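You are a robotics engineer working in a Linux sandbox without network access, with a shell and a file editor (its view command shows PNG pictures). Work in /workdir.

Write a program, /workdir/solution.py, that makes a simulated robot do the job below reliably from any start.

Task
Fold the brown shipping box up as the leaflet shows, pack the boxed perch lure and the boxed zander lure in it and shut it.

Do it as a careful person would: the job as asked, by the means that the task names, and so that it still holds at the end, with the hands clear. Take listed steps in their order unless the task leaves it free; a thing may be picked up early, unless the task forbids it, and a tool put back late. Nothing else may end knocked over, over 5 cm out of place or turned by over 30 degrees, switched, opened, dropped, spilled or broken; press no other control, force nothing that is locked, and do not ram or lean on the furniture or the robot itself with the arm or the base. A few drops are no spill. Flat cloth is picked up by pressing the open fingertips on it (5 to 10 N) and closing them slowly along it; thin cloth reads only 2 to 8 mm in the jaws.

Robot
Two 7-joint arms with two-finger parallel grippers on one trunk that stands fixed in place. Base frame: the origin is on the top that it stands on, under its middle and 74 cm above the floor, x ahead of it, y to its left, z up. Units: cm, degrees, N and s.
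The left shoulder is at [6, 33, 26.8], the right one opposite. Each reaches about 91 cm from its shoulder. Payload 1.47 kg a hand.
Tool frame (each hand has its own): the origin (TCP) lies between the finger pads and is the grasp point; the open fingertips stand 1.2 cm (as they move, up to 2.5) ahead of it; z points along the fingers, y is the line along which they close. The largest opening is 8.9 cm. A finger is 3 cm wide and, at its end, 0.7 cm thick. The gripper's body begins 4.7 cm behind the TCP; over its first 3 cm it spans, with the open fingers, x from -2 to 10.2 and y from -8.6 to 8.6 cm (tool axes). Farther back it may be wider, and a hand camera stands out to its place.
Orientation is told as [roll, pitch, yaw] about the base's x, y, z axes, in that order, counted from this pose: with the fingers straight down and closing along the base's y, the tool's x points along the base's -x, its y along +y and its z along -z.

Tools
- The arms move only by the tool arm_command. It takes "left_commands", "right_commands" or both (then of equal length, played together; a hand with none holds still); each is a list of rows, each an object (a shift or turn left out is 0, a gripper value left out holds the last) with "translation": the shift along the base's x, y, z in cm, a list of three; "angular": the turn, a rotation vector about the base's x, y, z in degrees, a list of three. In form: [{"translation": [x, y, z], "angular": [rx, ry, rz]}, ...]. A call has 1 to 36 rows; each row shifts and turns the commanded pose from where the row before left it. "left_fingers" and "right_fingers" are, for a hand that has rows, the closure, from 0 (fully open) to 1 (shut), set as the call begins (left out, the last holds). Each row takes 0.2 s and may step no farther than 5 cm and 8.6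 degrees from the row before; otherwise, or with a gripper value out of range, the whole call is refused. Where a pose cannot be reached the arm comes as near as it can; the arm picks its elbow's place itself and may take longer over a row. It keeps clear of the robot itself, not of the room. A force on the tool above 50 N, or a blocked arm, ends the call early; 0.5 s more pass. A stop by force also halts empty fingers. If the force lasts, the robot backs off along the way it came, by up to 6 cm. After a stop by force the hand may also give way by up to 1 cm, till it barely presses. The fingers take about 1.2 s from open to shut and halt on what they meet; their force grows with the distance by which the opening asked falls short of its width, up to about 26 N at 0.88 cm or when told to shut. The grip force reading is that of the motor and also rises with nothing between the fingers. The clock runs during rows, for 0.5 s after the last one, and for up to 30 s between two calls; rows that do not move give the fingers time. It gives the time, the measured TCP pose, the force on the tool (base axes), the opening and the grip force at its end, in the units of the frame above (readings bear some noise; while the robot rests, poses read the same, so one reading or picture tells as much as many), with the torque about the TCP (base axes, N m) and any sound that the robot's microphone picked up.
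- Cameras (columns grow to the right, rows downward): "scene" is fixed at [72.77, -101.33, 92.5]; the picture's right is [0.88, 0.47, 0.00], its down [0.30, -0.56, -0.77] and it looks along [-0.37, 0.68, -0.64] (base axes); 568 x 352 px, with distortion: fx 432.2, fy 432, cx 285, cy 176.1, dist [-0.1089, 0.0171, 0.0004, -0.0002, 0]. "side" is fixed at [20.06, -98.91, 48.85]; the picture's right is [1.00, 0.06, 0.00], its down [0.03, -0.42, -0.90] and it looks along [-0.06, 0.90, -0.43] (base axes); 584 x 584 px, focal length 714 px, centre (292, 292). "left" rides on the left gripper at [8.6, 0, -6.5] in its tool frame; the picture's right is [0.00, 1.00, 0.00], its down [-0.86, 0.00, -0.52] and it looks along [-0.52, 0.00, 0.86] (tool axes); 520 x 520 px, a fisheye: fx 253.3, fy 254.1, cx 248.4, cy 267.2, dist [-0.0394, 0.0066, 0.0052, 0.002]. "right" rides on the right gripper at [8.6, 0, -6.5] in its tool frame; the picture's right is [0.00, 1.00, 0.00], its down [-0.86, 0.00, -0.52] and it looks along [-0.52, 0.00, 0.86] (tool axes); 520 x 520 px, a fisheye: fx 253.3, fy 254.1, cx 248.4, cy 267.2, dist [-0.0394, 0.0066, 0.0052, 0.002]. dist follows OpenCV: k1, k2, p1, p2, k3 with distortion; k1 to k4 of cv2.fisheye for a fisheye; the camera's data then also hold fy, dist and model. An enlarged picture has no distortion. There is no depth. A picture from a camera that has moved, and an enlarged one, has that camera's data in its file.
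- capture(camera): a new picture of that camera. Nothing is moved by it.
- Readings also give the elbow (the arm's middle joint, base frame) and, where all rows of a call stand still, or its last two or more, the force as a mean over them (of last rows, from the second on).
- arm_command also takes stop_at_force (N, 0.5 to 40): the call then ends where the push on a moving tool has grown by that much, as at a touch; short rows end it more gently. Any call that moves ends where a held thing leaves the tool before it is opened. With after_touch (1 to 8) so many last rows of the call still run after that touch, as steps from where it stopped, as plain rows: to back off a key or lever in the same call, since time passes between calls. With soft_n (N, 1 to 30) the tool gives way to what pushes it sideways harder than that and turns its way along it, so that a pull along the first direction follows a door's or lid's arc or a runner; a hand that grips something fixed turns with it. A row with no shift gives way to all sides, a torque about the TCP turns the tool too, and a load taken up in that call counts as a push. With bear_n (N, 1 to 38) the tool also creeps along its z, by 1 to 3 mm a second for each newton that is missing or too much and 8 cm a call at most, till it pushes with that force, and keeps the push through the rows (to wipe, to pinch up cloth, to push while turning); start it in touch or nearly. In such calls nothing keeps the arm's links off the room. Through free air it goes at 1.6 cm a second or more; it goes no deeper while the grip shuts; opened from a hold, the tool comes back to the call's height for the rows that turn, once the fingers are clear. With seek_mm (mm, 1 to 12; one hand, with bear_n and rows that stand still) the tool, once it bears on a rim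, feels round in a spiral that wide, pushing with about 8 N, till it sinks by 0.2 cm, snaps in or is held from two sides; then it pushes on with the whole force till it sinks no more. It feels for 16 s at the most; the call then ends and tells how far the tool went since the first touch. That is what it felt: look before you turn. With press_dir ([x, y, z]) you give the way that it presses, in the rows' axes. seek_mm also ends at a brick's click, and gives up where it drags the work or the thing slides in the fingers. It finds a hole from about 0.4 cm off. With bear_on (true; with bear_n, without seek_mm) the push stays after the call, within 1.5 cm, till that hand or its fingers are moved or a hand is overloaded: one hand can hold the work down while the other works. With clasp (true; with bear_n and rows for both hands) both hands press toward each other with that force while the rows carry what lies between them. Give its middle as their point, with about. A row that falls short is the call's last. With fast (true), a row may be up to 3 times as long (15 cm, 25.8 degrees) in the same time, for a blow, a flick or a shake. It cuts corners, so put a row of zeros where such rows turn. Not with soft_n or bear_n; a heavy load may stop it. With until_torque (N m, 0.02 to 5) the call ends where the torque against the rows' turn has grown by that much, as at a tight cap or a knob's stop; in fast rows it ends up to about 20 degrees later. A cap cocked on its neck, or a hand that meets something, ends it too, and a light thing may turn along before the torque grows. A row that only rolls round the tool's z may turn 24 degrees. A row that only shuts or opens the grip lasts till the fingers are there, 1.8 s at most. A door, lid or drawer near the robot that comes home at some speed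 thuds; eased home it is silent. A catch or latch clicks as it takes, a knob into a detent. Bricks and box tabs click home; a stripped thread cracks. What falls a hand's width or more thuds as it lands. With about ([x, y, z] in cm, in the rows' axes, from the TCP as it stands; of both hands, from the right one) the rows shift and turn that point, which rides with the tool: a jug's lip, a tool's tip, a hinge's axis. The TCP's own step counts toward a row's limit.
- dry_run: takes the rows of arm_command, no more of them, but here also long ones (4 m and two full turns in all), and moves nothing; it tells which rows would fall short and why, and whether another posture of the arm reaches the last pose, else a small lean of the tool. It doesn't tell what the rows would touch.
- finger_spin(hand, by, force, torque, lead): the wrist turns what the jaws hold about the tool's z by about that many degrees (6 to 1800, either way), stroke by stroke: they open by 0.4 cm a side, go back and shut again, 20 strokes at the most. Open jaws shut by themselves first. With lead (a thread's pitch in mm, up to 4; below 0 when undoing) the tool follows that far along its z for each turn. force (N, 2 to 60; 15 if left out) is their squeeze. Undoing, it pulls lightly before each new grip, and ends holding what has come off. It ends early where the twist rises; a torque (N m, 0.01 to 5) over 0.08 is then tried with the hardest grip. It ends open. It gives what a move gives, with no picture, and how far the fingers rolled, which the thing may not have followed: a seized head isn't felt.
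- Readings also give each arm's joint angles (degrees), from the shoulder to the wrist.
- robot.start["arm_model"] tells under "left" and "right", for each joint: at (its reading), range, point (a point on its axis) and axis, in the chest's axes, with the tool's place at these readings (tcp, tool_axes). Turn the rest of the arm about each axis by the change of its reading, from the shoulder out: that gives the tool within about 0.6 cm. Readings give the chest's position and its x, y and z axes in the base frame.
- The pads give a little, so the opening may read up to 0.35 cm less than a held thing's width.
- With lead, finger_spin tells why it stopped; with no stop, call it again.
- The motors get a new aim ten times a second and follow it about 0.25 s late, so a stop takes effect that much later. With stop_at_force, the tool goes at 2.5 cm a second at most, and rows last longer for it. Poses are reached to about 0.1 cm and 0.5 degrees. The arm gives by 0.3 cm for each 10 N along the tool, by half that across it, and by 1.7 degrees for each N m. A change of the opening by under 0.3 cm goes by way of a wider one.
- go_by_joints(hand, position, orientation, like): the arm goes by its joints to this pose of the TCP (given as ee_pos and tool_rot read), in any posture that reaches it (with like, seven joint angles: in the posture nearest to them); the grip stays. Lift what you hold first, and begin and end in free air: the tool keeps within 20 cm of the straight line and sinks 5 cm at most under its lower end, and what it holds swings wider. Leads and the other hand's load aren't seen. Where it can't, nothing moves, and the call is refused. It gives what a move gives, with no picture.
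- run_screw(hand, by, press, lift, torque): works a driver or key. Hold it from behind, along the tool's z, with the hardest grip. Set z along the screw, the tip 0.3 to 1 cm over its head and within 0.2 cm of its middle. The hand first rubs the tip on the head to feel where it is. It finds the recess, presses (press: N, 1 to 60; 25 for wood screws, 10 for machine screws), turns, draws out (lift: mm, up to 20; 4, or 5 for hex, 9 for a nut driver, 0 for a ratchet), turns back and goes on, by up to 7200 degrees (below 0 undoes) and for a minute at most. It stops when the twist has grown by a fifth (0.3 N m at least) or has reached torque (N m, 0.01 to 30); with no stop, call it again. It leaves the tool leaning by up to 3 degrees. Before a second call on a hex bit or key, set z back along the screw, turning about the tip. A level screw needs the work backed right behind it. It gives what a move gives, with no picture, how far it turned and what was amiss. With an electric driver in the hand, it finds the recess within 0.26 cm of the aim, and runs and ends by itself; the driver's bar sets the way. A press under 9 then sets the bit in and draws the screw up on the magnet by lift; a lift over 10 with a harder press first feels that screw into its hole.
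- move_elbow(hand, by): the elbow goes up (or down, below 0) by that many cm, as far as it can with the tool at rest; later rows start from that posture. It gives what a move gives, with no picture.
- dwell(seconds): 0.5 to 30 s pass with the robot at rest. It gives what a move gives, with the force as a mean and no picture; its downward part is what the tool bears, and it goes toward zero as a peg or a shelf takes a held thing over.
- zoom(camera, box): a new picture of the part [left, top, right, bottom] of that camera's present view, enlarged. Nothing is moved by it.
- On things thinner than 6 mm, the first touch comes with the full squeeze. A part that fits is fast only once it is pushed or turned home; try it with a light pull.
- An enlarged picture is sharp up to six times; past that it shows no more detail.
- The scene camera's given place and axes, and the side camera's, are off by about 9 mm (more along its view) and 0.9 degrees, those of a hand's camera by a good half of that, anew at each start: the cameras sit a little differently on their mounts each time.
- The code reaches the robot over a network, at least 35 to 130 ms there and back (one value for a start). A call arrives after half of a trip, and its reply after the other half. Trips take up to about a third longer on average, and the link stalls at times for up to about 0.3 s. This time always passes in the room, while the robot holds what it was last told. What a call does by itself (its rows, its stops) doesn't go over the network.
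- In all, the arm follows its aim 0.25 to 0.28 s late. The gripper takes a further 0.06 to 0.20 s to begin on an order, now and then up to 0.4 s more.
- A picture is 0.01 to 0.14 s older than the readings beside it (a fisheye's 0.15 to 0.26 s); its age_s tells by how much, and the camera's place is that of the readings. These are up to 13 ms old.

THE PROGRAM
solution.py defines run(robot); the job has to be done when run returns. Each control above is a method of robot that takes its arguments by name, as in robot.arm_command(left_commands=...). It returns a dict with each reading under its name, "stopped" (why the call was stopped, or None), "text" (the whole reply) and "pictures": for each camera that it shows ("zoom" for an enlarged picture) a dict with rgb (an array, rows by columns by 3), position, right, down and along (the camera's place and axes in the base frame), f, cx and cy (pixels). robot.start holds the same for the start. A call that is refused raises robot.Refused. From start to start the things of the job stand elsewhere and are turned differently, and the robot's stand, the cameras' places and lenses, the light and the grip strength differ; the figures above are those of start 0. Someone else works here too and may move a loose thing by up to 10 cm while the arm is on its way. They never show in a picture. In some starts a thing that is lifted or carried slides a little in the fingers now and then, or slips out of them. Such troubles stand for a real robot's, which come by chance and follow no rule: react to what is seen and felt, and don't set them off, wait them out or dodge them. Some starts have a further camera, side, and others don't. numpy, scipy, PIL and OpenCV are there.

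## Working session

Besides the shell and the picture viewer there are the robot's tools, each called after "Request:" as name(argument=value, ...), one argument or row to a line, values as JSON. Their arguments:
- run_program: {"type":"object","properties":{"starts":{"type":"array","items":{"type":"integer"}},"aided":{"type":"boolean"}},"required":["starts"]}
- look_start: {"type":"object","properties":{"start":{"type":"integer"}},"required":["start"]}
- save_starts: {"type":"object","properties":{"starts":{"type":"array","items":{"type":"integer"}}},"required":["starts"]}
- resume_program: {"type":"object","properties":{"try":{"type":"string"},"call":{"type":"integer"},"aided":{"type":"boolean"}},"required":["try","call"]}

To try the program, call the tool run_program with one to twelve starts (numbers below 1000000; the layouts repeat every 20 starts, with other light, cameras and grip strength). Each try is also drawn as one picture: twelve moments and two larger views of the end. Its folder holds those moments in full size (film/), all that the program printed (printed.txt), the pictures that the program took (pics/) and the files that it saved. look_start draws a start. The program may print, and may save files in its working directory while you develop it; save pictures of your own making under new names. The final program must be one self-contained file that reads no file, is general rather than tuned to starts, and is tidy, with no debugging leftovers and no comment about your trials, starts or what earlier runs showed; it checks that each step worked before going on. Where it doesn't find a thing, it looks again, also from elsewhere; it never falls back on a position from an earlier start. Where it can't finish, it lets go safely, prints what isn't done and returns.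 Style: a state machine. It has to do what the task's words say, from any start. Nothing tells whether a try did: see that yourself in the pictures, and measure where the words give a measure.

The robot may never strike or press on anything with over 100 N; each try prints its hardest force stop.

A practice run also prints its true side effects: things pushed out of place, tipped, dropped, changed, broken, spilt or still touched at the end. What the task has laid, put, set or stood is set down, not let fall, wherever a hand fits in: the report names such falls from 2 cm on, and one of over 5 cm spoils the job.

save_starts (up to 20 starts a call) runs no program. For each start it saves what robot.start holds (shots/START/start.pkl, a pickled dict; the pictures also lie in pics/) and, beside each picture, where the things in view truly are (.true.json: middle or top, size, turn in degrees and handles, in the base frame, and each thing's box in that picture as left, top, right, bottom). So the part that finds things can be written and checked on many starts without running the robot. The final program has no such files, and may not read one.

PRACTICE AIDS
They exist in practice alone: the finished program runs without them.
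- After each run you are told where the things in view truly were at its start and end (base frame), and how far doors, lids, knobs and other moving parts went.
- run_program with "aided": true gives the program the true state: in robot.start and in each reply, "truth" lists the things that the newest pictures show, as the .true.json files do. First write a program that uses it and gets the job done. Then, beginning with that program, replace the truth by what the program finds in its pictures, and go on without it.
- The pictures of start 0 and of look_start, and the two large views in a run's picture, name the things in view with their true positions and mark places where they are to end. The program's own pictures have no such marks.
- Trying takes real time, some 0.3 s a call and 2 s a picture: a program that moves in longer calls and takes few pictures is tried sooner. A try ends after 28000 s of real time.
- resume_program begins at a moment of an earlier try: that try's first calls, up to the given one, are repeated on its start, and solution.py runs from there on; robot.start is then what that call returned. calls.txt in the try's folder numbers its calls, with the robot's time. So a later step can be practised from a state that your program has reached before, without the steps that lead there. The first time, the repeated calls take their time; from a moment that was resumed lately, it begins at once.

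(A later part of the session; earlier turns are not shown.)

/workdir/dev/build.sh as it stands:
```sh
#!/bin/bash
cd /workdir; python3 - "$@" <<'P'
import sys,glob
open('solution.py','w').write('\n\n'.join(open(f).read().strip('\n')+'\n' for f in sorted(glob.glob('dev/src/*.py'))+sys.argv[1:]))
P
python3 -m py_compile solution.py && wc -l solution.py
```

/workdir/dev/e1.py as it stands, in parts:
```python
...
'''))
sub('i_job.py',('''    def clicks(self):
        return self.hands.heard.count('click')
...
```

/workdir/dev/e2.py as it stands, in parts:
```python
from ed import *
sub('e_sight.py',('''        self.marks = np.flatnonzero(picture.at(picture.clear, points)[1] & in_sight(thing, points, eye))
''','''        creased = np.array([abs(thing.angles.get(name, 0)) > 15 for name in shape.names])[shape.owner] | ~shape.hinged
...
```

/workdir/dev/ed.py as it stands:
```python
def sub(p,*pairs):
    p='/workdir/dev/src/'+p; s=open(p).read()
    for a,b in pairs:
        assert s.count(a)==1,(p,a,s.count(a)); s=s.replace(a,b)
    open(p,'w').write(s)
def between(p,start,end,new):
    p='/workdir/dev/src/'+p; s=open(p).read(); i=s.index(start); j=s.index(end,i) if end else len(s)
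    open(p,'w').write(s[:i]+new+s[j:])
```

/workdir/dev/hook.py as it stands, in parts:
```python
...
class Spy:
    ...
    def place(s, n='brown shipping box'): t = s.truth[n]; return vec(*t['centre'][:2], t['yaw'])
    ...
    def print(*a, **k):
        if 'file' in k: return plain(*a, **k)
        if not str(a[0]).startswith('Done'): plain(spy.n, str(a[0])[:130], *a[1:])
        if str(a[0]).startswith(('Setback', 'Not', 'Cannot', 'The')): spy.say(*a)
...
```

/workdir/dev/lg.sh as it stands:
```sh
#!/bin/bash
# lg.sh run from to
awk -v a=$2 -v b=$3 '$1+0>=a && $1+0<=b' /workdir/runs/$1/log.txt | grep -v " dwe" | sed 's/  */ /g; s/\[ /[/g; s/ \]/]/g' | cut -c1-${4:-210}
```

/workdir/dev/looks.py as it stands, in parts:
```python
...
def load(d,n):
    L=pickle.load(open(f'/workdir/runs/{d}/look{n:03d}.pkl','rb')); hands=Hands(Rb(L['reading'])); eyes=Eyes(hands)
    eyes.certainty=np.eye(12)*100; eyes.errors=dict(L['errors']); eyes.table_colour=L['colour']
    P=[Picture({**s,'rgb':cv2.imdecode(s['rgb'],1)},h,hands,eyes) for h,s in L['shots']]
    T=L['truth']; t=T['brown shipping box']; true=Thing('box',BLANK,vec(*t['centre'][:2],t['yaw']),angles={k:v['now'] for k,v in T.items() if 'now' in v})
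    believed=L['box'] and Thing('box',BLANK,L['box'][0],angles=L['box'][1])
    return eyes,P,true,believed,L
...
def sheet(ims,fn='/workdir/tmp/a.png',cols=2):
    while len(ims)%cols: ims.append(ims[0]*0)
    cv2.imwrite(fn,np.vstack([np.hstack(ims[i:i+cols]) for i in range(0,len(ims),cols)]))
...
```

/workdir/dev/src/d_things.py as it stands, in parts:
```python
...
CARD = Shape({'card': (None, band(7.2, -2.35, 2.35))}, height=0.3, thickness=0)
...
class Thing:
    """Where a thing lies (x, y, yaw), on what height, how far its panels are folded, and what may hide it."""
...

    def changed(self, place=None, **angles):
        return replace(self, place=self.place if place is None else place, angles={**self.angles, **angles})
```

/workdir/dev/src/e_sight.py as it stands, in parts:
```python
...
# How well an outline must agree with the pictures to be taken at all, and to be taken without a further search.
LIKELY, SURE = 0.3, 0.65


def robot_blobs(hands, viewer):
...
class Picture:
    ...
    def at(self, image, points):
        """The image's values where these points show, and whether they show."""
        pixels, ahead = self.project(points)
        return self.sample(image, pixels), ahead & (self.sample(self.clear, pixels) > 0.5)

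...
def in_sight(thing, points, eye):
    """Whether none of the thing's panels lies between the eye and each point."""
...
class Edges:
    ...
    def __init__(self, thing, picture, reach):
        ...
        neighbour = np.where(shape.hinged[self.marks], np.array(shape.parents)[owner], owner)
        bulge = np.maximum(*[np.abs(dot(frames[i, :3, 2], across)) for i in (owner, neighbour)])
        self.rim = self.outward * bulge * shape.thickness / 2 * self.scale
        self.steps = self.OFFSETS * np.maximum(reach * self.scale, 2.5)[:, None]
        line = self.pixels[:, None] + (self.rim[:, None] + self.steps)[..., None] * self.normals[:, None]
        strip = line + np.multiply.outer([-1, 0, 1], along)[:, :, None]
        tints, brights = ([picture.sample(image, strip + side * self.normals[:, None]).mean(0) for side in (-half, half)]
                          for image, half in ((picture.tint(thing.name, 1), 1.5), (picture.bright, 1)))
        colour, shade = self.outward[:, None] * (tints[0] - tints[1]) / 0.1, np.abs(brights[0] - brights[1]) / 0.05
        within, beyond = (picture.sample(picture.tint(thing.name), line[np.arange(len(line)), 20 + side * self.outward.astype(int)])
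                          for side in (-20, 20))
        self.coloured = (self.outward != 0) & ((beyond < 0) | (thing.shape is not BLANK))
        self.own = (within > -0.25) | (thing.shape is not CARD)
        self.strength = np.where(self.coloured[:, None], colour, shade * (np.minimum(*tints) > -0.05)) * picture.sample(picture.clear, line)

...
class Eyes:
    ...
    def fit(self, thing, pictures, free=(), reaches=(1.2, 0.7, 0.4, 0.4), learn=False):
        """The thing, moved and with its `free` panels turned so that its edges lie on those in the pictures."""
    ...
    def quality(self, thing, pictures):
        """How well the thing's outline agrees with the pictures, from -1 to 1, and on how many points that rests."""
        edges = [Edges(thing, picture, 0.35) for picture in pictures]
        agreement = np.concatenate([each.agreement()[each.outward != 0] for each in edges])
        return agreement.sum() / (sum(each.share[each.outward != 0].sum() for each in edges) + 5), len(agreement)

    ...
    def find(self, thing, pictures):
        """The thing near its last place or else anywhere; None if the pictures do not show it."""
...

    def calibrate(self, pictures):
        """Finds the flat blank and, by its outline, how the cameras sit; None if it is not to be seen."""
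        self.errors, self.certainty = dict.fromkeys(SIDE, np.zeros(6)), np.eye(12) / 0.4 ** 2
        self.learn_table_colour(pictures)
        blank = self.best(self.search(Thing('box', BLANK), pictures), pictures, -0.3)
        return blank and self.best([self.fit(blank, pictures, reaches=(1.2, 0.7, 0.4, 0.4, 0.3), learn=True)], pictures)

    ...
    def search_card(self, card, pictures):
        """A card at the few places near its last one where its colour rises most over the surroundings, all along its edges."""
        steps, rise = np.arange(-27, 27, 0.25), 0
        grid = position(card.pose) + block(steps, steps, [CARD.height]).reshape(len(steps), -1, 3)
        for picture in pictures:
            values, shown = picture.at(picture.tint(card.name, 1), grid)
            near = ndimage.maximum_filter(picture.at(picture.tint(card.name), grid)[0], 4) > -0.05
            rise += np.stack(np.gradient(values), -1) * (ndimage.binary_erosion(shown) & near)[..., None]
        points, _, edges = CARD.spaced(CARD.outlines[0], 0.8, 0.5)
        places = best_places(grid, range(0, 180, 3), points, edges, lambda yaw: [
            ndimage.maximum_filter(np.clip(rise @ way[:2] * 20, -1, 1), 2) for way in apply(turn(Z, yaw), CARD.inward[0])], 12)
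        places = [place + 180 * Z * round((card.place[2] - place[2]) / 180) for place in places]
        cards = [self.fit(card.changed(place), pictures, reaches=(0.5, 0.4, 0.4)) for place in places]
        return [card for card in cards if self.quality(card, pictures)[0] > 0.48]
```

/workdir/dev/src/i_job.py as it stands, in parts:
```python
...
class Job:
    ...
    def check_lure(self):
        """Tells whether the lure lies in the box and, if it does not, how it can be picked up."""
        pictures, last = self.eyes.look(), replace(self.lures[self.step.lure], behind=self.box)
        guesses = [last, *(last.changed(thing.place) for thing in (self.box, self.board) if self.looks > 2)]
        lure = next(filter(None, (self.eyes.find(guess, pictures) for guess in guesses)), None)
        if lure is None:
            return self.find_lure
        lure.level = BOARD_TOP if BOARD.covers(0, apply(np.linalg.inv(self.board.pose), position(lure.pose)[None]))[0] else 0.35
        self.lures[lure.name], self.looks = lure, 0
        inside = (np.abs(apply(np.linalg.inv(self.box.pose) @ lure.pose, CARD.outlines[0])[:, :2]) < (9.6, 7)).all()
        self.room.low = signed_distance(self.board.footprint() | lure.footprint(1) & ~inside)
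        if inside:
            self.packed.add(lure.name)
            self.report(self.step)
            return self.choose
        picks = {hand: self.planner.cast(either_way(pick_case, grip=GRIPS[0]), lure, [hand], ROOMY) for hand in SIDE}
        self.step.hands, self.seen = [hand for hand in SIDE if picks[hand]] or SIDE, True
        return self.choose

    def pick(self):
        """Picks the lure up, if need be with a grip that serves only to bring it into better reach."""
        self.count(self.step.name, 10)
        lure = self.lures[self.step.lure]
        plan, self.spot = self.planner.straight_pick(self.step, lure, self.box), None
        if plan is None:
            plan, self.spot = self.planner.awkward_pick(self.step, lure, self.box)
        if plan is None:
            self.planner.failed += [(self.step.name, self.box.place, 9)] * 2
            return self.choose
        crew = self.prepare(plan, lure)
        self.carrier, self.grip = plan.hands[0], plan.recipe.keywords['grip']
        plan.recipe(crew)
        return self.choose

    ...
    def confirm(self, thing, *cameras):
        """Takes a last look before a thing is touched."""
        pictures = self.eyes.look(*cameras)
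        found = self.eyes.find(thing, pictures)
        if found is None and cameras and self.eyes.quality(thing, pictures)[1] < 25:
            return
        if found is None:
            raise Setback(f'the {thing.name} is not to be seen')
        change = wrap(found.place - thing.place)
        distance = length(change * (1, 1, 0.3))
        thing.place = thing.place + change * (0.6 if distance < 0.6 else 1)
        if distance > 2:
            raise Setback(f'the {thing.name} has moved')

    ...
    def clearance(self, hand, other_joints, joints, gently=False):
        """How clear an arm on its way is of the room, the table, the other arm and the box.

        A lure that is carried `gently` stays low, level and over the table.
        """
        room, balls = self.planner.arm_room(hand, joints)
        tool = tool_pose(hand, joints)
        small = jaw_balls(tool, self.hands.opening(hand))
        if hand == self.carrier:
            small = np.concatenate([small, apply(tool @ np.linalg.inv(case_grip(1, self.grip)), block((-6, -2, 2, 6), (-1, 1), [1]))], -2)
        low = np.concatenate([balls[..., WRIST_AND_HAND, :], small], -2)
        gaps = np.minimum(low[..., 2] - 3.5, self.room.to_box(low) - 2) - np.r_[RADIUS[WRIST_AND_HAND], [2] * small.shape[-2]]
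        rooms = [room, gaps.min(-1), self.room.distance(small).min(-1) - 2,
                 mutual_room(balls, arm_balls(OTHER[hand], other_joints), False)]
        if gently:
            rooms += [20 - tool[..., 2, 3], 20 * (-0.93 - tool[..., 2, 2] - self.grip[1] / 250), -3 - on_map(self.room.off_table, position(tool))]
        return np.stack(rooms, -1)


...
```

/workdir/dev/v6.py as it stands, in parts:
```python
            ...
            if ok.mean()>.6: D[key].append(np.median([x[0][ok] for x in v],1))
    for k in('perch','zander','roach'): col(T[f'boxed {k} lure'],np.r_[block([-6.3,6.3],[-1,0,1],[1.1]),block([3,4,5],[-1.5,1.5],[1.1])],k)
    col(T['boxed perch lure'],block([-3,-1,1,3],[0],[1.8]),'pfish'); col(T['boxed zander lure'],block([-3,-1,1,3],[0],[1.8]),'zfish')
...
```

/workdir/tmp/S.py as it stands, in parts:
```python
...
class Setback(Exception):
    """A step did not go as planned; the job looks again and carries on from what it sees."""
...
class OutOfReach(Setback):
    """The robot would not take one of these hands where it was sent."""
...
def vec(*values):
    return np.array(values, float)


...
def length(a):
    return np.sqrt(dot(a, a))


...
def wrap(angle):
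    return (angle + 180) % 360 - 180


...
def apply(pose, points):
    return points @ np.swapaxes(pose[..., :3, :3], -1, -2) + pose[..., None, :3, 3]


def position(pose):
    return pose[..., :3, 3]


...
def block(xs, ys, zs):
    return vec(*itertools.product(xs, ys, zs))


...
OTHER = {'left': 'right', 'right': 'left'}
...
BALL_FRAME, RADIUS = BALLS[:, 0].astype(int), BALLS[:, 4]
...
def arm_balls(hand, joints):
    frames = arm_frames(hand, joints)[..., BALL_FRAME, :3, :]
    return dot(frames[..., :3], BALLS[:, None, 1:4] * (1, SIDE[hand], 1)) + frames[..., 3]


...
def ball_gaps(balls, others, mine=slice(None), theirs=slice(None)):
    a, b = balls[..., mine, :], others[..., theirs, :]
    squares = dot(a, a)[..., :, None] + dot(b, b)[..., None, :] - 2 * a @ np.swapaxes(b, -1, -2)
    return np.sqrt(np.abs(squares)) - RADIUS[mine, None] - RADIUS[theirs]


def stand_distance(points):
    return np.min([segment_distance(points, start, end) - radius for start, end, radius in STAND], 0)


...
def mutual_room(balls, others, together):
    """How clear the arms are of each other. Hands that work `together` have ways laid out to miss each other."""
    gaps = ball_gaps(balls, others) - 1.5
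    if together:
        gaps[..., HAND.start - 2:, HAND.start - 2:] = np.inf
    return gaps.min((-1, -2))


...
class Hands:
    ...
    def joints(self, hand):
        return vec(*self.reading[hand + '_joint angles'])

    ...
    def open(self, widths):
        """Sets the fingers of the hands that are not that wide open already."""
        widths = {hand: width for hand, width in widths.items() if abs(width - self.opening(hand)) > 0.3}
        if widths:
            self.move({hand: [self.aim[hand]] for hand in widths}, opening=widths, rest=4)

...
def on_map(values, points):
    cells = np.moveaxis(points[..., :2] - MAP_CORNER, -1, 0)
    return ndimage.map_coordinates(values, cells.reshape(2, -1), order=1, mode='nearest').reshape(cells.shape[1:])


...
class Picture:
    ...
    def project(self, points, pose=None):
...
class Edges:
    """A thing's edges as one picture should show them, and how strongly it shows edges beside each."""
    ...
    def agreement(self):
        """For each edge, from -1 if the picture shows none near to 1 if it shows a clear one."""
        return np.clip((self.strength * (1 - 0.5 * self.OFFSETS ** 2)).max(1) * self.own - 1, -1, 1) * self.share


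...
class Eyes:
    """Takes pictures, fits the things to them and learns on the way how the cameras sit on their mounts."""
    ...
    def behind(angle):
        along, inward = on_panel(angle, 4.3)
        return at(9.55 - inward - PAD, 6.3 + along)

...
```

View /workdir/tmp/a.png

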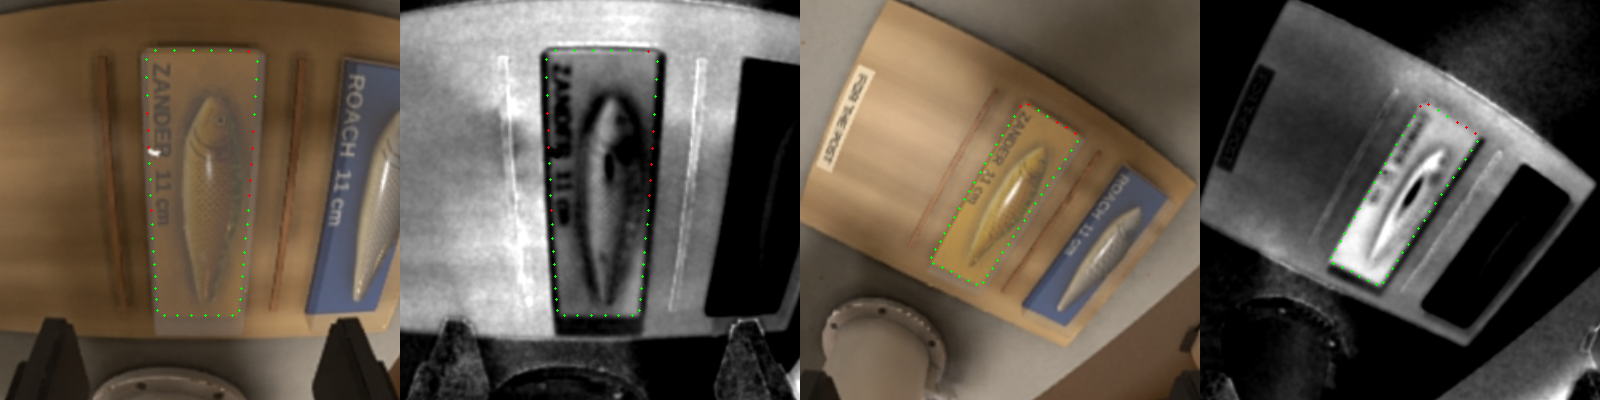

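```bash
cd /workdir/dev; cat > /tmp/e.py <<'E'
from ed import *
sub('d_things.py', ('''    def changed(self, place=None''', '''    def share_inside(self):
        """How much of a card lies within the walls of the box."""
        if self.behind is None:
            return 0
        points = apply(np.linalg.inv(self.behind.pose) @ self.pose, block(range(-7, 8), range(-2, 3), [0]))
        return (np.abs(points[:, :2]) < (9.6, 6.8)).all(1).mean()

    def changed(self, place=None'''))
sub('e_sight.py', ("(tints[0] - tints[1]) / 0.1, np", "(tints[0] - tints[1]) / (FAINT if shape is CARD else 0.1), np"),
 ("LIKELY, SURE = 0.3, 0.65\n", "LIKELY, SURE = 0.3, 0.65\nFAINT = 0.1\n"),
 ("        return [card for card in cards if self.quality(card, pictures)[0] > 0.48]", "        return [card for card in cards if not 0.05 < card.share_inside() < 0.95 and self.quality(card, pictures)[0] > LEAST]"),
 ("FAINT = 0.1\n", "FAINT = 0.1\nLEAST = 0.48\n"))
E
PYTHONPATH=. python3 /tmp/e.py; ./build.sh; cat > w10.py <<'E'
from looks import *
import sys
cases=[]
for f in sorted(glob.glob('/workdir/runs/05[6-9]*/look*.pkl')+glob.glob('/workdir/runs/0[6-9]*/look*.pkl')):
    d,n=f.split('/')[-2],int(f[-7:-4])
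    L=pickle.load(open(f,'rb'))
    if not (L['step'] or '').startswith('pack') or L.get('carrier'): continue
    k=L['step'].split()[2]
    if f'boxed {k} lure' in L['truth'] and L['truth'][f'boxed {k} lure']['centre'][2]<2.5: cases.append((d,n,k))
print(len(cases)); cases=[c for c in cases if c[2]=='zander' or c[1]%3==0]
S.LEAST=0.2; out=[]
for d,n,k in cases[int(sys.argv[1])::2]:
    eyes,P,true,bel,L=load(d,n); t=L['truth'][f'boxed {k} lure']
    z=Thing(k,CARD,vec(*t['centre'][:2],t['yaw']),t['centre'][2]-1,behind=true); row=[]
    cands=None
    for S.FAINT in (.1,.07,.05):
        g=eyes.fit(z.changed(z.place+(.3,-.3,2)),P)
        if cands is None: cands=[c for c in eyes.search_card(z,P) if length(c.place[:2]-z.place[:2])>2.5]
        row.append((eyes.quality(g,P),length(g.place[:2]-z.place[:2]),[eyes.quality(c,P) for c in cands]))
    out.append((d,n,k,z.share_inside(),row,[c.place for c in cands]))
pickle.dump(out,open(f'/tmp/w10_{sys.argv[1]}.pkl','wb'))
E
python3 w10.py 0 & python3 w10.py 1; wait; cat > t_.py <<'E'
import pickle,numpy as np
O=sum((pickle.load(open(f'/tmp/w10_{i}.pkl','rb')) for i in (0,1)),[])
for k in ('perch','zander'):
  for ins in (0,1):
    R=[o for o in O if o[2]==k and (o[3]>.5)==ins and o[4][0][0][1]>=30]
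    for i in range(3):
        print(k,ins,i,len(R),'q',np.percentile([o[4][i][0][0] for o in R],[0,5,10,25,50]).round(2),'err',np.percentile([o[4][i][1] for o in R],[50,90,100]).round(2))
for i in range(3):
    F=sorted([(round(float(q),2),c,o[0][2:],o[1],o[2][0]) for o in O for q,c in o[4][i][2] if c>=25],reverse=True)[:8]; print(i,F)
E
python3 t_.py; cat /tmp/d1.txt | sed 's/\(^[0-9]* cpu [0-9]*s\).*\(fwo.*\)/\1 \2/' | cut -c1-200
```

```text
2068 solution.py
149
149
perch 0 0 29 q [0.57 0.69 0.7  0.72 0.83] err [0.2  0.31 0.49]
perch 0 1 29 q [0.76 0.8  0.82 0.85 0.9 ] err [0.2  0.31 0.49]
perch 0 2 29 q [0.85 0.87 0.87 0.9  0.92] err [0.2  0.31 0.49]
perch 1 0 1 q [0.54 0.54 0.54 0.54 0.54] err [0.15 0.15 0.15]
perch 1 1 1 q [0.77 0.77 0.77 0.77 0.77] err [0.15 0.15 0.15]
perch 1 2 1 q [0.88 0.88 0.88 0.88 0.88] err [0.16 0.16 0.16]
zander 0 0 17 q [0.25 0.26 0.36 0.49 0.7 ] err [0.08 0.16 0.2 ]
zander 0 1 17 q [0.47 0.48 0.54 0.62 0.78] err [0.08 0.16 0.2 ]
zander 0 2 17 q [0.55 0.59 0.63 0.69 0.82] err [0.08 0.2  0.47]
zander 1 0 27 q [-0.09 -0.02  0.07  0.19  0.37] err [0.27 0.8  1.31]
zander 1 1 27 q [-0.04  0.1   0.14  0.32  0.56] err [0.25 0.79 1.28]
zander 1 2 27 q [0.1  0.14 0.16 0.36 0.65] err [0.27 0.79 1.25]
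0 [(0.68, 53, '9_start36', 76, 'z'), (0.67, 44, '9_start36', 79, 'z'), (0.62, 74, '9_start36', 65, 'z'), (0.62, 45, '9_start36', 80, 'z'), (0.58, 48, '9_start36', 75, 'z'), (0.56, 73, '8_start30', 78, 'z'), (0.49, 72, '9_start36', 70, 'z'), (0.39, 48, '9_start33', 66, 'z')]
1 [(0.7, 44, '9_start36', 79, 'z'), (0.69, 53, '9_start36', 76, 'z'), (0.65, 74, '9_start36', 65, 'z'), (0.65, 45, '9_start36', 80, 'z'), (0.61, 73, '8_start30', 78, 'z'), (0.61, 48, '9_start36', 75, 'z'), (0.57, 72, '9_start36', 70, 'z'), (0.45, 28, '9_start36', 79, 'z')]
2 [(0.73, 44, '9_start36', 79, 'z'), (0.7, 53, '9_start36', 76, 'z'), (0.68, 74, '9_start36', 65, 'z'), (0.68, 45, '9_start36', 80, 'z'), (0.64, 73, '8_start30', 78, 'z'), (0.63, 48, '9_start36', 75, 'z'), (0.62, 72, '9_start36', 70, 'z'), (0.52, 96, '8_start22', 57, 'z')]
5 cpu 62s fwo:l fw:l SLIDE:l(36,15,136) lw:r SLIDE:l(33,24,176) f:r SLIDE:r(18,18,-124) rw:r SLIDE:r(24,0,-174) bw:r pick:r! pl:r! pick:r! zl:r! SLIDE:r(27,-6,-174) l:r <<The box is folded, packed and
     {}
16 cpu 57s fwo:r! SLIDE:r(24,0,29) fw:r SLIDE:l(30,18,149) lw:r SLIDE:l(30,21,169) f:r SLIDE:l(12,-15,-91) rw:r SLIDE:r(27,-3,179) bw:r pick:r pl:r pick:r zl:r l:r <<The box is folded, packed and shut
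     {}
```

```bash
cd /workdir/dev; cat > t_.py <<'E'
from looks import *
O=sum((pickle.load(open(f'/tmp/w10_{i}.pkl','rb')) for i in (0,1)),[])
ims=[]
for o in O:
    for (q,c),pl in zip(o[4][1][2],o[5]):
        if q>.44 and c>=25 and len(ims)<12:
            eyes,P,true,bel,L=load(o[0],o[1]); t=L['truth']['boxed zander lure']
            z=Thing(o[2],CARD,pl,t['centre'][2]-1,behind=true); print(o[0],o[1],round(q,2),c,apply(np.linalg.inv(true.pose),position(z.pose)[None]),wrap(pl[2]-true.place[2]))
            p=max(P,key=lambda p:Edges(z,p,.35).agreement().sum())
            im=np.ascontiguousarray(np.asarray(p.shot['rgb'])[...,::-1]).copy(); e=Edges(z,p,.35); a=e.agreement(); c=p.project(position(z.pose)[None])[0][0]
            M=np.array([[1.5,0,160-1.5*c[0]],[0,1.5,160-1.5*c[1]]]); I=cv2.warpAffine(im,M,(320,320))
            for px,v in zip(e.pixels,a): cv2.circle(I,tuple(int(x) for x in (px-c)*1.5+160),1,(0,255,0) if v>0 else (0,0,255),-1)
            ims.append(I)
sheet(ims,cols=5)
E
python3 t_.py
```

```text
058_start30 78 0.61 73 [[-16.1  58.5   0.9]] 88.71591041741578
059_start36 65 0.65 74 [[-2.5  3.7  0.3]] -0.22797415165877055
059_start36 75 0.61 48 [[-2.6  4.2  0.3]] -0.17039143142849866
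059_start36 79 0.7 44 [[-2.5  4.3  0.3]] -0.1981975776915874
059_start36 79 0.45 28 [[-2.6  1.3  0.3]] -1.8415588995159453
059_start36 70 0.57 72 [[-2.6  3.6  0.3]] 0.6267498506997526
059_start36 76 0.69 53 [[-2.6  3.9  0.3]] -0.9826555394900822
059_start36 80 0.65 45 [[-2.6  4.3  0.3]] -0.26600285881383456
```

View /workdir/tmp/a.png

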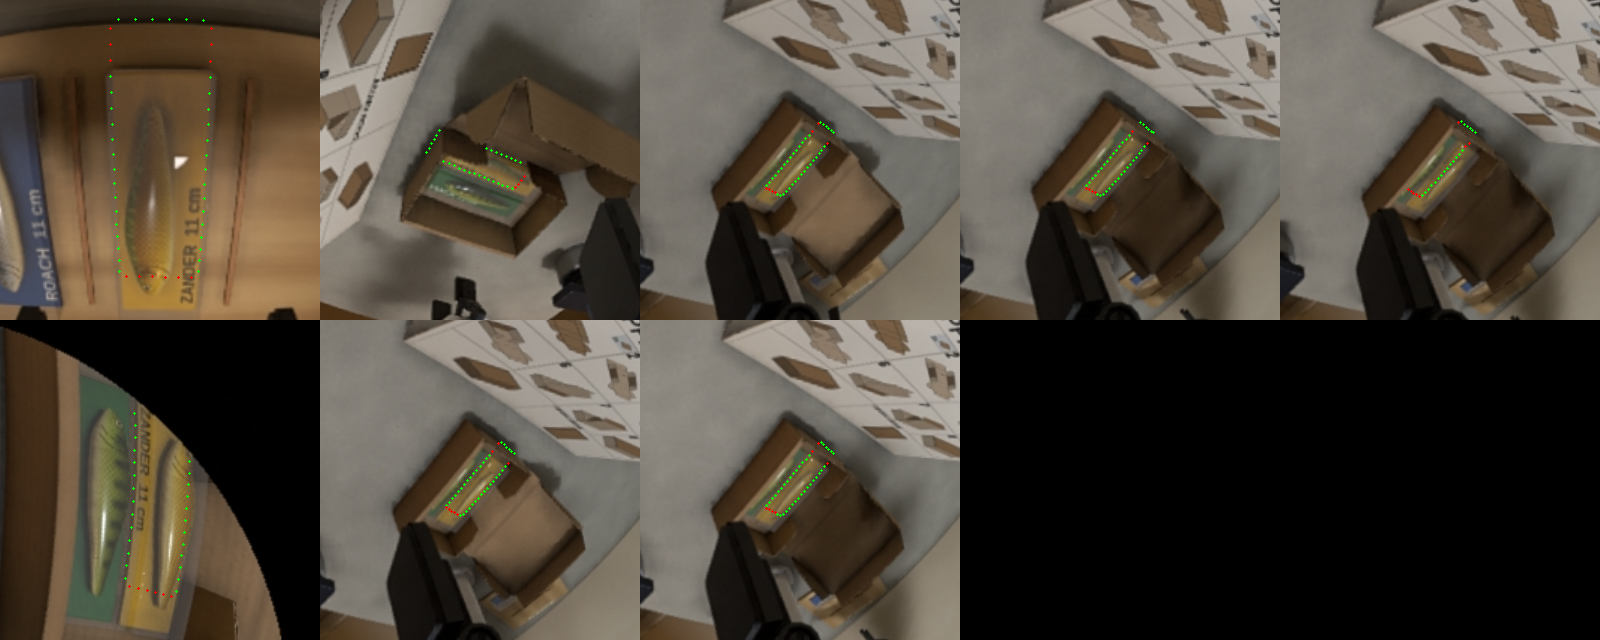

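```bash
cd /workdir/dev; cat > /tmp/e.py <<'E'
from ed import *
sub('e_sight.py', ("(FAINT if shape is CARD else 0.1)", "(0.06 if shape is CARD else 0.1)"), ("FAINT = 0.1\nLEAST = 0.48\n", ""),
 ("        return [card for card in cards if not 0.05 < card.share_inside() < 0.95 and self.quality(card, pictures)[0] > LEAST]",
  "        return [card for card in cards if not 0.05 < card.share_inside() < 0.95 and np.greater(self.quality(card, pictures), (0.52, 30)).all()]"),
 ("    def calibrate(self", '''    def mottled(self, card, pictures):
        """Whether a card's place shows a lure's mixed colours rather than plain brown; this holds even in the box's shade."""
        points, spreads = apply(card.pose, block(np.linspace(-6, 6, 25), np.linspace(-1.6, 1.6, 9), [0.3])), []
        for picture in pictures:
            values, shown = picture.at(picture.logs @ vec(-1.3, 2.3, -1), points)
            shown &= in_sight(card.behind, points, position(picture.pose))
            if shown.mean() > 0.4:
                spreads.append(np.ptp(np.percentile(values[shown], (25, 90))))
        return bool(spreads) and np.mean(spreads) > 0.055

    def calibrate(self'''))
sub('i_job.py', ('''        lure = next(filter(None, (self.eyes.find(guess, pictures) for guess in guesses)), None)
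''','''        lure = last if last.share_inside() > 0.95 and self.eyes.mottled(last, pictures) else None
        lure = lure or next(filter(None, (self.eyes.find(guess, pictures) for guess in guesses)), None)
'''),
('''        inside = (np.abs(apply(np.linalg.inv(self.box.pose) @ lure.pose, CARD.outlines[0])[:, :2]) < (9.6, 7)).all()
''','''        inside = lure.share_inside() > 0.95
'''),
('''        lure = self.lures[self.step.lure]
        plan, self.spot = self.planner.straight''','''        lure = self.lures[self.step.lure]
        lure.behind = self.box
        plan, self.spot = self.planner.straight'''),
('''        found = self.eyes.find(thing, pictures)
        if found is None and cameras and self.eyes.quality(thing, pictures)[1] < 25:
            return
        if found is None:
            raise Setback(f'the {thing.name} is not to be seen')
        change = wrap(found.place - thing.place)
        distance = length(change * (1, 1, 0.3))
''','''        if cameras and self.eyes.quality(thing, pictures)[1] < 30:
            return
        found = self.eyes.find(thing, pictures)
        if found is None or length((found.place - thing.place)[:2]) > 20:
            raise Setback(f'the {thing.name} is not to be seen')
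        change = wrap(found.place - thing.place)
        distance = length(change * (1, 1, 0.3))
'''))
E
PYTHONPATH=. python3 /tmp/e.py; ./build.sh; cat src/c_room.py; ./lg.sh 059_start33 584 600 260; ./lg.sh 059_start36 174 192 330; grep -h "go_" /workdir/runs/05[89]*/log.txt | grep -o "dq[0-9]*" | sed 's/dq//' | sort -n | uniq -c | tail -20
```

```text
2078 solution.py
# ---------------------------------------------------------------- the room and ways through it

MAP_CORNER, MAP_SHAPE = vec(-45, -90), (125, 181)
MAP = np.stack([*np.indices(MAP_SHAPE) + MAP_CORNER[:, None, None], np.zeros(MAP_SHAPE)], -1)
TALL, LOW = 28, 3


def signed_distance(inside):
    """For each map cell, how far it lies outside the marked cells."""
    if not inside.any():
        return np.full(MAP_SHAPE, 100.)
    return np.where(inside, 0.5 - ndimage.distance_transform_edt(inside), ndimage.distance_transform_edt(~inside) - 0.5)


def cells_at(points):
    cells = np.zeros(MAP_SHAPE, bool)
    cells[tuple(np.clip(np.round(points[:, :2] - MAP_CORNER), 0, np.subtract(MAP_SHAPE, 1)).astype(int).T)] = True
    return cells


def on_map(values, points):
    cells = np.moveaxis(points[..., :2] - MAP_CORNER, -1, 0)
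    return ndimage.map_coordinates(values, cells.reshape(2, -1), order=1, mode='nearest').reshape(cells.shape[1:])


class Room:
    """Distances to the table's edge, walls and shelves, the tall, leaning leaflet, the low board with the lures, and the box."""

    def __init__(self, hands):
        self.off_table = np.full(MAP_SHAPE, -100.)
        self.tall, self.low = signed_distance(MAP[..., 0] > 49), np.full(MAP_SHAPE, 100.)
        self.leaning, self.box = np.zeros(3), None
        self.span = [max(45, np.max(side * arm_balls(hand, hands.joints(hand))[1:, 1] + RADIUS[1:] - 1)) for hand, side in SIDE.items()]
        self.enclose(*self.span)

    def enclose(self, left, right, furniture=False):
        x, y = MAP[..., 0], MAP[..., 1]
        self.walls = signed_distance((y > left) | (y < -right) | (x < -23) | furniture)

    def enter(self, box):
        self.box = box and cKDTree(apply(box.pose, box.shape.surface(box.angles, 1.5)[0]))

    def to_box(self, points):
        return self.box.query(points)[0] if self.box else np.full(points.shape[:-1], 100.)

    def distance(self, points, picking=False):
        """How far each point is from what stands in the room; those that are `picking` may come near the board."""
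        z = points[..., 2]
        tall = np.maximum(on_map(self.tall, points - z[..., None] * self.leaning), z - TALL) - 1.5
        low = np.where(picking, np.inf, np.maximum(on_map(self.low, points), z - LOW) - 0.7)
        return np.min([on_map(self.walls, points), tall, low], 0)


def straight_enough(hand, start, end):
    """Whether the robot takes this move by the joints as it is, without a way round of its own."""
    way = position(tool_pose(hand, np.linspace(start, end, 12)))
    return segment_distance(way, way[0], way[-1] + 1e-3).max() < 15 and way[:, 2].min() > min(way[[0, -1], 2]) - 3.5


def route(start, goal, clearance):
    """Joint waypoints from start to goal that keep clear, by two points on the way at most; None if there are none."""
    lacking = np.minimum(clearance(np.array([start, goal])), 0)

    def free(starts, ends):
        (starts, ends), live = np.broadcast_arrays(starts, ends), np.arange(max(len(starts), len(ends)))
        for steps in (1, 5, 30):
            joints = starts[live] + np.linspace(1, 0, steps, endpoint=False)[:, None, None] * (ends - starts)[live]
            nearness = np.clip(1.3 - length(joints[..., None, :] - (start, goal)) / 40, 0, 1)
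            live = live[(clearance(joints) > nearness @ lacking - 0.3).all((0, 2))] if len(live) else live
        return live

    if len(free(start[None], goal[None])):
        return [goal]
    random = np.random.default_rng(0)
    for spread in (8, 16, 25, 35, 50):
        vias = start + random.uniform(0, 1, (200, 1)) * (goal - start) + random.normal(0, spread, (200, 7))
        a, b = (vias[part.ravel()] for part in np.meshgrid(free(start[None], vias), free(goal[None], vias)))
        shortest = np.argsort(length(a - start) + length(b - a) + length(goal - b) + 40 * (a != b).any(1))[:200]
        for n in shortest[free(a[shortest], b[shortest])]:
            return [a[n], b[n], goal][int(np.array_equal(a[n], b[n])):]
    return None


def travel(hands, hand, waypoints, pose):
    """Takes an arm through the waypoints; one that runs into something backs off the way it came."""
    legs = [hands.joints(hand), *waypoints]
    while len(legs) > 1:
        if not straight_enough(hand, legs[0], legs[1]):
            legs.insert(1, (legs[0] + legs[1]) / 2)
            continue
        start = legs.pop(0)
        stopped = hands.jump(hand, legs[0], pose if len(legs) == 1 else None)
        if stopped and ('blocked' in stopped or 'force' in stopped):
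            with suppress(OutOfReach):
                hands.jump(hand, start)
            raise Bump([hand])
        if stopped:
            raise Setback(stopped)
584 1157 look67 [24. 0.1 -172.] bw=41 flap=77 fw=90 iw=98 lbe=87 lfe=90 ls=90 lw=90 rbe=88 rfe=90 rs=90 rw=92 wt=81 p[23.9, 1.9, 1.3]8 z[7.6, -52.4, 1.9]101
584 1157 LOST zander true quality 0.26 48
584 1157 Setback: the zander is not to be seen.
586 1161 arm r* tip[-0. -0. 14.2] F[0.7 -0. 0.2] o6.8 
589 1162 look68 [24. 0.1 -172.] bw=41 flap=77 fw=90 iw=98 lbe=87 lfe=90 ls=90 lw=90 rbe=88 rfe=90 rs=90 rw=92 wt=81 p[23.9, 1.9, 1.3]8 z[7.6, -52.4, 1.9]101
589 1162 track box moved [0. 0. 0.5] error [0.1 -0.1 0.3] -0.0 quality 0.94 124 
590 1168 go_ r* tip[-2.3 -3.1 46.8] F[-0.8 -0.3 -0.3] o6.8 q[-10 -61 10 142 -60 116 50] dq185 
591 1171 go_ r* tip[-9.7 6.1 68.6] F[0.5 0.3 -0.2] o6.8 q[-86 -60 16 139 -96 60 9] dq52 
592 1174 go_ r* tip[0.3 -2. 20.5] F[0.6 1.1 -0.4] o6.8 q[-121 -72 28 158 26 91 -133] dq7 
593 1176 arm r* tip[0.3 -2. 21.2] F[0.1 -0.4 -0.1] o8.9 
596 1178 look69 [24. 0.1 -172.] bw=41 flap=77 fw=90 iw=98 lbe=87 lfe=90 ls=90 lw=90 rbe=88 rfe=90 rs=90 rw=92 wt=81 p[23.9, 1.9, 1.3]8 z[7.6, -52.4, 1.9]101
596 1178 track zander moved [-0. 0. 0.1] error [0.1 0. 0.1] -0.0 quality 0.67 48 
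596 1178 PLAY pick_case pack the zander lure [] right !. at [7.7 -52.4 101.1] score 4.3 cpu 102
597 1180 arm r* tip[0.3 -2. 20.5] F[-0.6 0. 0.] o6.8 
598 1183 go_ r* tip[-9.2 -11.2 21.2] F[0.1 0.3 0.1] o6.8 q[-51 -44 1 155 -16 62 -107] dq1 
599 1186 go_ r* tip[-3.3 -31.8 12.6] F[0.2 -0.5 0.4] o6.8 q[20 4 -86 160 -90 -49 -116] dq2 
600 1188 go_ r* tip[0. -0. 10.] F[0.4 0.6 0.8] o6.8 q[6 52 -120 157 -132 -65 -73] dq2 
174 367 arm l tip[-3.1 -10.6 0.6] F[6.1 0.7 22.] o0.0 r* tip[-10.8 -0.1 3.9] F[-5.9 -0.5 0.1] o0.0 
175 369 arm l tip[-3.1 -10.6 0.6] F[5.7 1.4 21.6] o0.0 r* tip[-13.5 -0.1 12.] F[0.1 -0.1 -0.2] o0.0 
176 371 arm bear_n=5 l* tip[-3.1 -10.6 0.6] F[2.4 1.5 6.9] o0.0 
177 372 arm l* tip[-2.6 -13.5 12.] F[-0.2 0.2 0.9] o0.0 
180 373 look21 [24. 6.2 168.] lbe=87 lfe=88 ls=89 rbe=-15 rfe=87 rs=85 
180 373 track box moved [-0. -0.1 -0.6] error [0. -0.1 0.3] -0.0 quality 0.92 188 
180 373 measure lbe 92/87 lead 21
180 373 PLAY slide_box left !. at [23.9 6.2 528.2] score 2.4 cpu 36
181 382 go_ l* tip[2.2 -3.4 28.7] F[0. -0.2 -0.7] o0.0 q[60 -44 18 145 -22 79 120] dq1 
182 384 go_ l* tip[5.8 18.3 18.5] F[-0.4 -0.2 -0.4] o0.0 q[86 -16 -7 143 0 36 117] dq17 the right upper arm leant on something, up to 20 N stops so far: 1 stopped (right hand): the arm was blocked; the commanded pose is now the measured one 
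183 386 go_ l* tip[2.2 -3.3 28.7] F[0.2 0.7 0.7] o0.0 q[60 -44 18 145 -22 78 120] dq1 
183 386 Setback: the left arm ran into something.
185 388 arm r* tip[-13.9 -0. 14.5] F[-0.1 0.1 -0.1] o0.0 
188 389 look22 [24. 6.2 168.] lbe=87 lfe=88 ls=89 rbe=-15 rfe=87 rs=85 
188 389 track box moved [0. -0. 0.1] error [-0. -0. 0.3] -0.0 quality 0.97 207 
188 389 PLAY slide_box left .. at [24. 6.2 528.3] score 5.6 cpu 40
189 396 go_ r* tip[-45.3 -0.7 50.9] F[0. -0.1 0.3] o0.0 q[35 3 -11 99 -76 11 42] dq1 
190 398 go_ r* tip[-16.4 25.4 36.] F[0.5 1. 0.4] o0.0 q[-2 -33 15 120 8 92 38] dq0 
191 402 go_ l* tip[-9.4 -0. 12.1] F[-0.1 -0.8 -0.5] o0.0 q[49 -7 -3 140 -1 48 -55] dq3 
192 405 arm l* tip[-9.4 -0. 12.1] F[-0. 0.5 -0.9] o3.6 r* tip[-16.6 25.3 37.2] F[1.4 -0.4 0.5] o8.9 
     35 4
     23 5
     10 6
      7 7
      3 8
      1 9
      3 10
      2 11
      2 12
      2 13
      1 17
      1 25
      1 30
      1 33
      1 38
      1 52
      1 60
      1 62
      2 66
      1 185
```

```bash
cd /workdir/dev; cat > t_.py <<'E'
from looks import *
L=pickle.load(open('/workdir/runs/059_start36/look021.pkl','rb')); r=L['reading']; qr=vec(*r['right_joint angles']); print(qr, r['right_elbow'])
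L2=pickle.load(open('/workdir/runs/059_start36/look022.pkl','rb')); print(L2['reading']['right_joint angles'])
a,b=vec(60,-44,18,145,-22,79,120),vec(86,-16,-7,143,0,36,117)
br=arm_balls('right',qr)
for t in (0,.5,.75,1,1.2,1.4):
    q=a+(b-a)*t; bl=arm_balls('left',q); g=ball_gaps(bl,br); k=np.unravel_index(g.argmin(),g.shape); print(t,g.min().round(1),k,bl[k[0]],br[k[1]],'upper',g[:,:5].min().round(1), np.unravel_index(g[:,:5].argmin(),g[:,:5].shape))
print(br[:9]); print(stand_distance(br)-RADIUS)
M=pickle.load(open('/workdir/tmp/room16.pkl','rb')); print(on_map(M['walls'],br)-RADIUS)
E
python3 t_.py; grep -n -i "leant\|blocked" /workdir/runs/05[4-9]*/log.txt | cut -c1-260; sed -n '178,186p' /workdir/runs/059_start36/calls.txt | cut -c1-400
```

```text
[  68.9   39.9  -33.2   80.6 -157.5  -66.2   44.1] [16.85, -13.26, 46.59]
[69.0, 38.9, -34.0, 78.3, -158.1, -69.6, 44.7]
0 6.9 (np.int64(22), np.int64(20)) [21.7 10.1 30. ] [28.4  5.3 22.8] upper 13.9 (np.int64(12), np.int64(4))
0.5 5.4 (np.int64(13), np.int64(6)) [12.4  0.8 43.1] [ 16.3 -13.   46.3] upper 8.9 (np.int64(13), np.int64(4))
0.75 3.3 (np.int64(12), np.int64(6)) [12.3 -0.7 46.8] [ 16.3 -13.   46.3] upper 6.8 (np.int64(12), np.int64(4))
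1 1.4 (np.int64(12), np.int64(6)) [13.3 -2.5 44.1] [ 16.3 -13.   46.3] upper 5.2 (np.int64(12), np.int64(4))
1.2 0.8 (np.int64(12), np.int64(6)) [14.  -3.8 41.8] [ 16.3 -13.   46.3] upper 4.7 (np.int64(12), np.int64(4))
1.4 1.3 (np.int64(12), np.int64(6)) [14.4 -4.7 39.3] [ 16.3 -13.   46.3] upper 5.0 (np.int64(12), np.int64(4))
[[  6.  -33.   26.8]
 [ -1.5 -30.1  26.8]
 [  0.8 -24.1  34.5]
 [  9.2 -24.6  37.5]
 [ 12.  -17.4  46.7]
 [ 20.4 -17.5  48.6]
 [ 16.3 -13.   46.3]
 [ 27.6 -10.5  51. ]
 [ 27.5  -2.9  47.7]]
[-3.7  0.7  8.6  9.7 13.7 19.7 13.7 22.9 20.1 28.  36.9 39.3 31.1 31.4 30.8 29.  30.1 27.5 29.3 34.2 21.6 28.  28. ]
[23.  16.8 19.5 26.9 30.  38.7 34.6 45.7 37.4 31.8 24.8 29.9 31.5 31.8 32.  34.6 30.6 36.1 30.3 34.7 32.2 33.8 34.3]
/workdir/runs/058_start25/log.txt:178:167   359 go_  l* tip[-12.5 -27.   19.4] F[-0.4  0.   0. ] o0.0 q[  7 -12  -9 133  -4  53  32] dq38  the left forearm leant on something, up to 44 N hardest press of base, trunk or arm so far: 41 N stops so far: 1 stopped 
/workdir/runs/058_start25/log.txt:179:167   359 Setback: stopped (left hand): the arm was blocked (forearm on something outside); the commanded pose is now the measured one.
/workdir/runs/058_start25/log.txt:185:172   366 go_  l* tip[-12.5 -27.3  19.2] F[ 0.1 -2.2 -0.4] o0.0 q[  7 -12  -8 133  -5  52  31] dq66  the left forearm leant on something, up to 130 N hardest press of base, trunk or arm so far: 93 N stops so far: 2 stopped
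/workdir/runs/058_start25/log.txt:186:172   366 Setback: stopped (left hand): the arm was blocked (forearm on something outside); the commanded pose is now the measured one.
/workdir/runs/058_start25/log.txt:192:177   373 go_  l* tip[-12.4 -26.6  19.4] F[-1.2  0.2  0.2] o0.0 q[  7 -13  -8 135  -6  51  32] dq66  the left forearm leant on something, up to 53 N hardest press of base, trunk or arm so far: 93 N stops so far: 3 stopped 
/workdir/runs/058_start25/log.txt:193:177   373 Setback: stopped (left hand): the arm was blocked (forearm on something outside); the commanded pose is now the measured one.
/workdir/runs/058_start25/log.txt:199:182   380 go_  l* tip[-13.2 -28.5  17.7] F[ 0.7 -0.8  0.1] o0.0 q[ 12 -10 -13 135 -12  46  33] dq60  the left forearm leant on something, up to 27 N hardest press of base, trunk or arm so far: 93 N stops so far: 4, the har
/workdir/runs/058_start25/log.txt:206:187   388 go_  l* tip[-13.  -27.9  17.9] F[-0.2 -0.6 -0.4] o0.0 q[ 12 -12 -12 137 -14  45  34] dq62  the left forearm leant on something, up to 52 N hardest press of base, trunk or arm so far: 93 N stops so far: 5, the har
/workdir/runs/058_start25/log.txt:207:187   388 Setback: stopped (left hand): the arm was blocked (forearm on something outside); the commanded pose is now the measured one.
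/workdir/runs/059_start36/log.txt:193:182   384 go_  l* tip[ 5.8 18.3 18.5] F[-0.4 -0.2 -0.4] o0.0 q[ 86 -16  -7 143   0  36 117] dq17  the right upper arm leant on something, up to 20 N stops so far: 1 stopped (right hand): the arm was blocked; the commanded 
178 373.4 s dwell
179 373.5 s capture
180 373.5 s capture
181 382.4 s go_by_joints
182 384.2 s go_by_joints
183 385.8 s go_by_joints
184 386.9 s dwell
185 388.1 s arm_command
186 389.1 s dwell
```

```bash
cd /workdir/dev; cat > /tmp/e.py <<'E'
from ed import *
sub('c_room.py', ('''        if stopped:
            raise Setback(stopped)
''','''        if stopped:
            raise Setback(stopped)
        if length(arm_balls(hand, hands.joints(hand)) - arm_balls(hand, legs[0])).max() > 7:
            raise OutOfReach([hand])
'''),
('''    """Takes an arm through the waypoints; one that runs into something backs off the way it came."""''',
 '''    """Takes an arm through the waypoints, as long as it takes their postures; one that runs into something backs off."""'''))
sub('i_job.py', ("                 mutual_room(balls, arm_balls(OTHER[hand], other_joints), False)]", "                 mutual_room(balls, arm_balls(OTHER[hand], other_joints), False) - 1.5]"))
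E
PYTHONPATH=. python3 /tmp/e.py; ./build.sh; pkill -f dry.py; (python3 dry.py 13 0 10 18 > /tmp/d1.txt 2>&1 &) ; python3 dry.py 9 14 3 19 > /tmp/d2.txt 2>&1; sleep 30;  cat /tmp/d1.txt /tmp/d2.txt | sed 's/\(^[0-9]* cpu [0-9]*s\).*\(fwo.*\)/\1 \2/' | cut -c1-300
```

```text
2080 solution.py
   SHORT right [-170.6  -13.4   74.8  156.1 -153.6  -30.2  139.5] [-178.7  -11.7   83.4  156.1 -154.3  -27.6  140.5] [ 0.  0. -1.] [0. 0. 0.] 8 9
13 cpu 73s fwo:l fw:l SLIDE:r(15,18,-126) lw:l rw:r SLIDE:l!(36,21,144) f:r SLIDE:l(24,0,-6) bw:l pick:r! pl:r! pick:r! <<Setback: the right arm cannot go there.>> pick:r! zl:r! SLIDE:r(27,-6,-176) l:r <<The box is folded, packed and shut.>> 
     {}
0 cpu 46s fwo:r fw:r rw:l f:l SLIDE:l(18,-15,-120) lw:l SLIDE:l(33,-18,170) bw:r pick:r pl:r SLIDE:r(30,-6,180) pick:r zl:r l:r <<The box is folded, packed and shut.>> 
     {}
10 cpu 68s fwo:r! SLIDE:r(21,-3,42) fw:r SLIDE:l(18,-18,-18) rw:r SLIDE:l(18,6,-78) SLIDE:r(15,18,-158) lw:l f:r! SLIDE:r(24,0,-178) bw:r pick:l! pl:l! pick:l! zl:l! l:r! <<The box is folded, packed and shut.>> 
     {}
18 cpu 74s fwo:r! fw:r! SLIDE:l(18,-18,-17) rw:r SLIDE:l(18,6,-77) SLIDE:r(21,12,-157) lw:l f:r! SLIDE:r(24,0,-177) bw:r pick:l! pl:l! pick:l! zl:l! l:r! <<The box is folded, packed and shut.>> 
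     {}
9 cpu 45s fwo:l fw:l lw:r SLIDE:r(36,-21,36) f:l rw:l SLIDE:r(33,-18,166) bw:r pick:r pl:r SLIDE:r(33,-9,176) pick:r zl:r l:r <<The box is folded, packed and shut.>> 
     {}
14 cpu 68s fwo:r fw:r SLIDE:l(27,-15,-4) rw:l SLIDE:r(24,18,-164) f:r lw:l SLIDE:r(24,0,-174) bw:r pick:l! pl:l pick:l! zl:l! SLIDE:l(27,-6,-174) l:r <<The box is folded, packed and shut.>> 
     {}
3 cpu 51s fwo:r fw:r rw:l SLIDE:l(27,-3,-150) f:r lw:l SLIDE:r(33,-18,170) bw:r pick(0,-18):l ASIDE[30, 0, 180] pick:l pl:l SLIDE:l(30,-6,-180) pick:r zl:r l:r <<The box is folded, packed and shut.>> 
     {}
19 cpu 68s fwo:r fw:r rw:l f:l SLIDE:l(18,-15,-120) lw:l SLIDE:l(33,-18,170) bw:r pick:l! ASIDE[30, 4, 90] pick:l pl:l pick:l! ASIDE[30, 4, 180] pick:l zl:l SLIDE:l(30,-9,-180) l:r <<The box is folded, packed and shut.>> 
     {}
```

```bash
cd /workdir/dev; ./build.sh dev/hook.py; cat > sm.sh <<'E'
#!/bin/bash
# sm.sh runprefix : short summary of each log
for d in /workdir/runs/$1*; do echo "== $(basename $d) $(tail -1 $d/log.txt | cut -c1-10)"; grep -E "Setback|Not done|Cannot|CRASH|LOST|OFF|REFUSED|Traceback|leant|The box" $d/log.txt | sed 's/  */ /g' | cut -c1-${2:-170}; grep " look" $d/log.txt | tail -1 | sed 's/  */ /g'; done
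E
chmod +x sm.sh
```

```text
2184 solution.py
```

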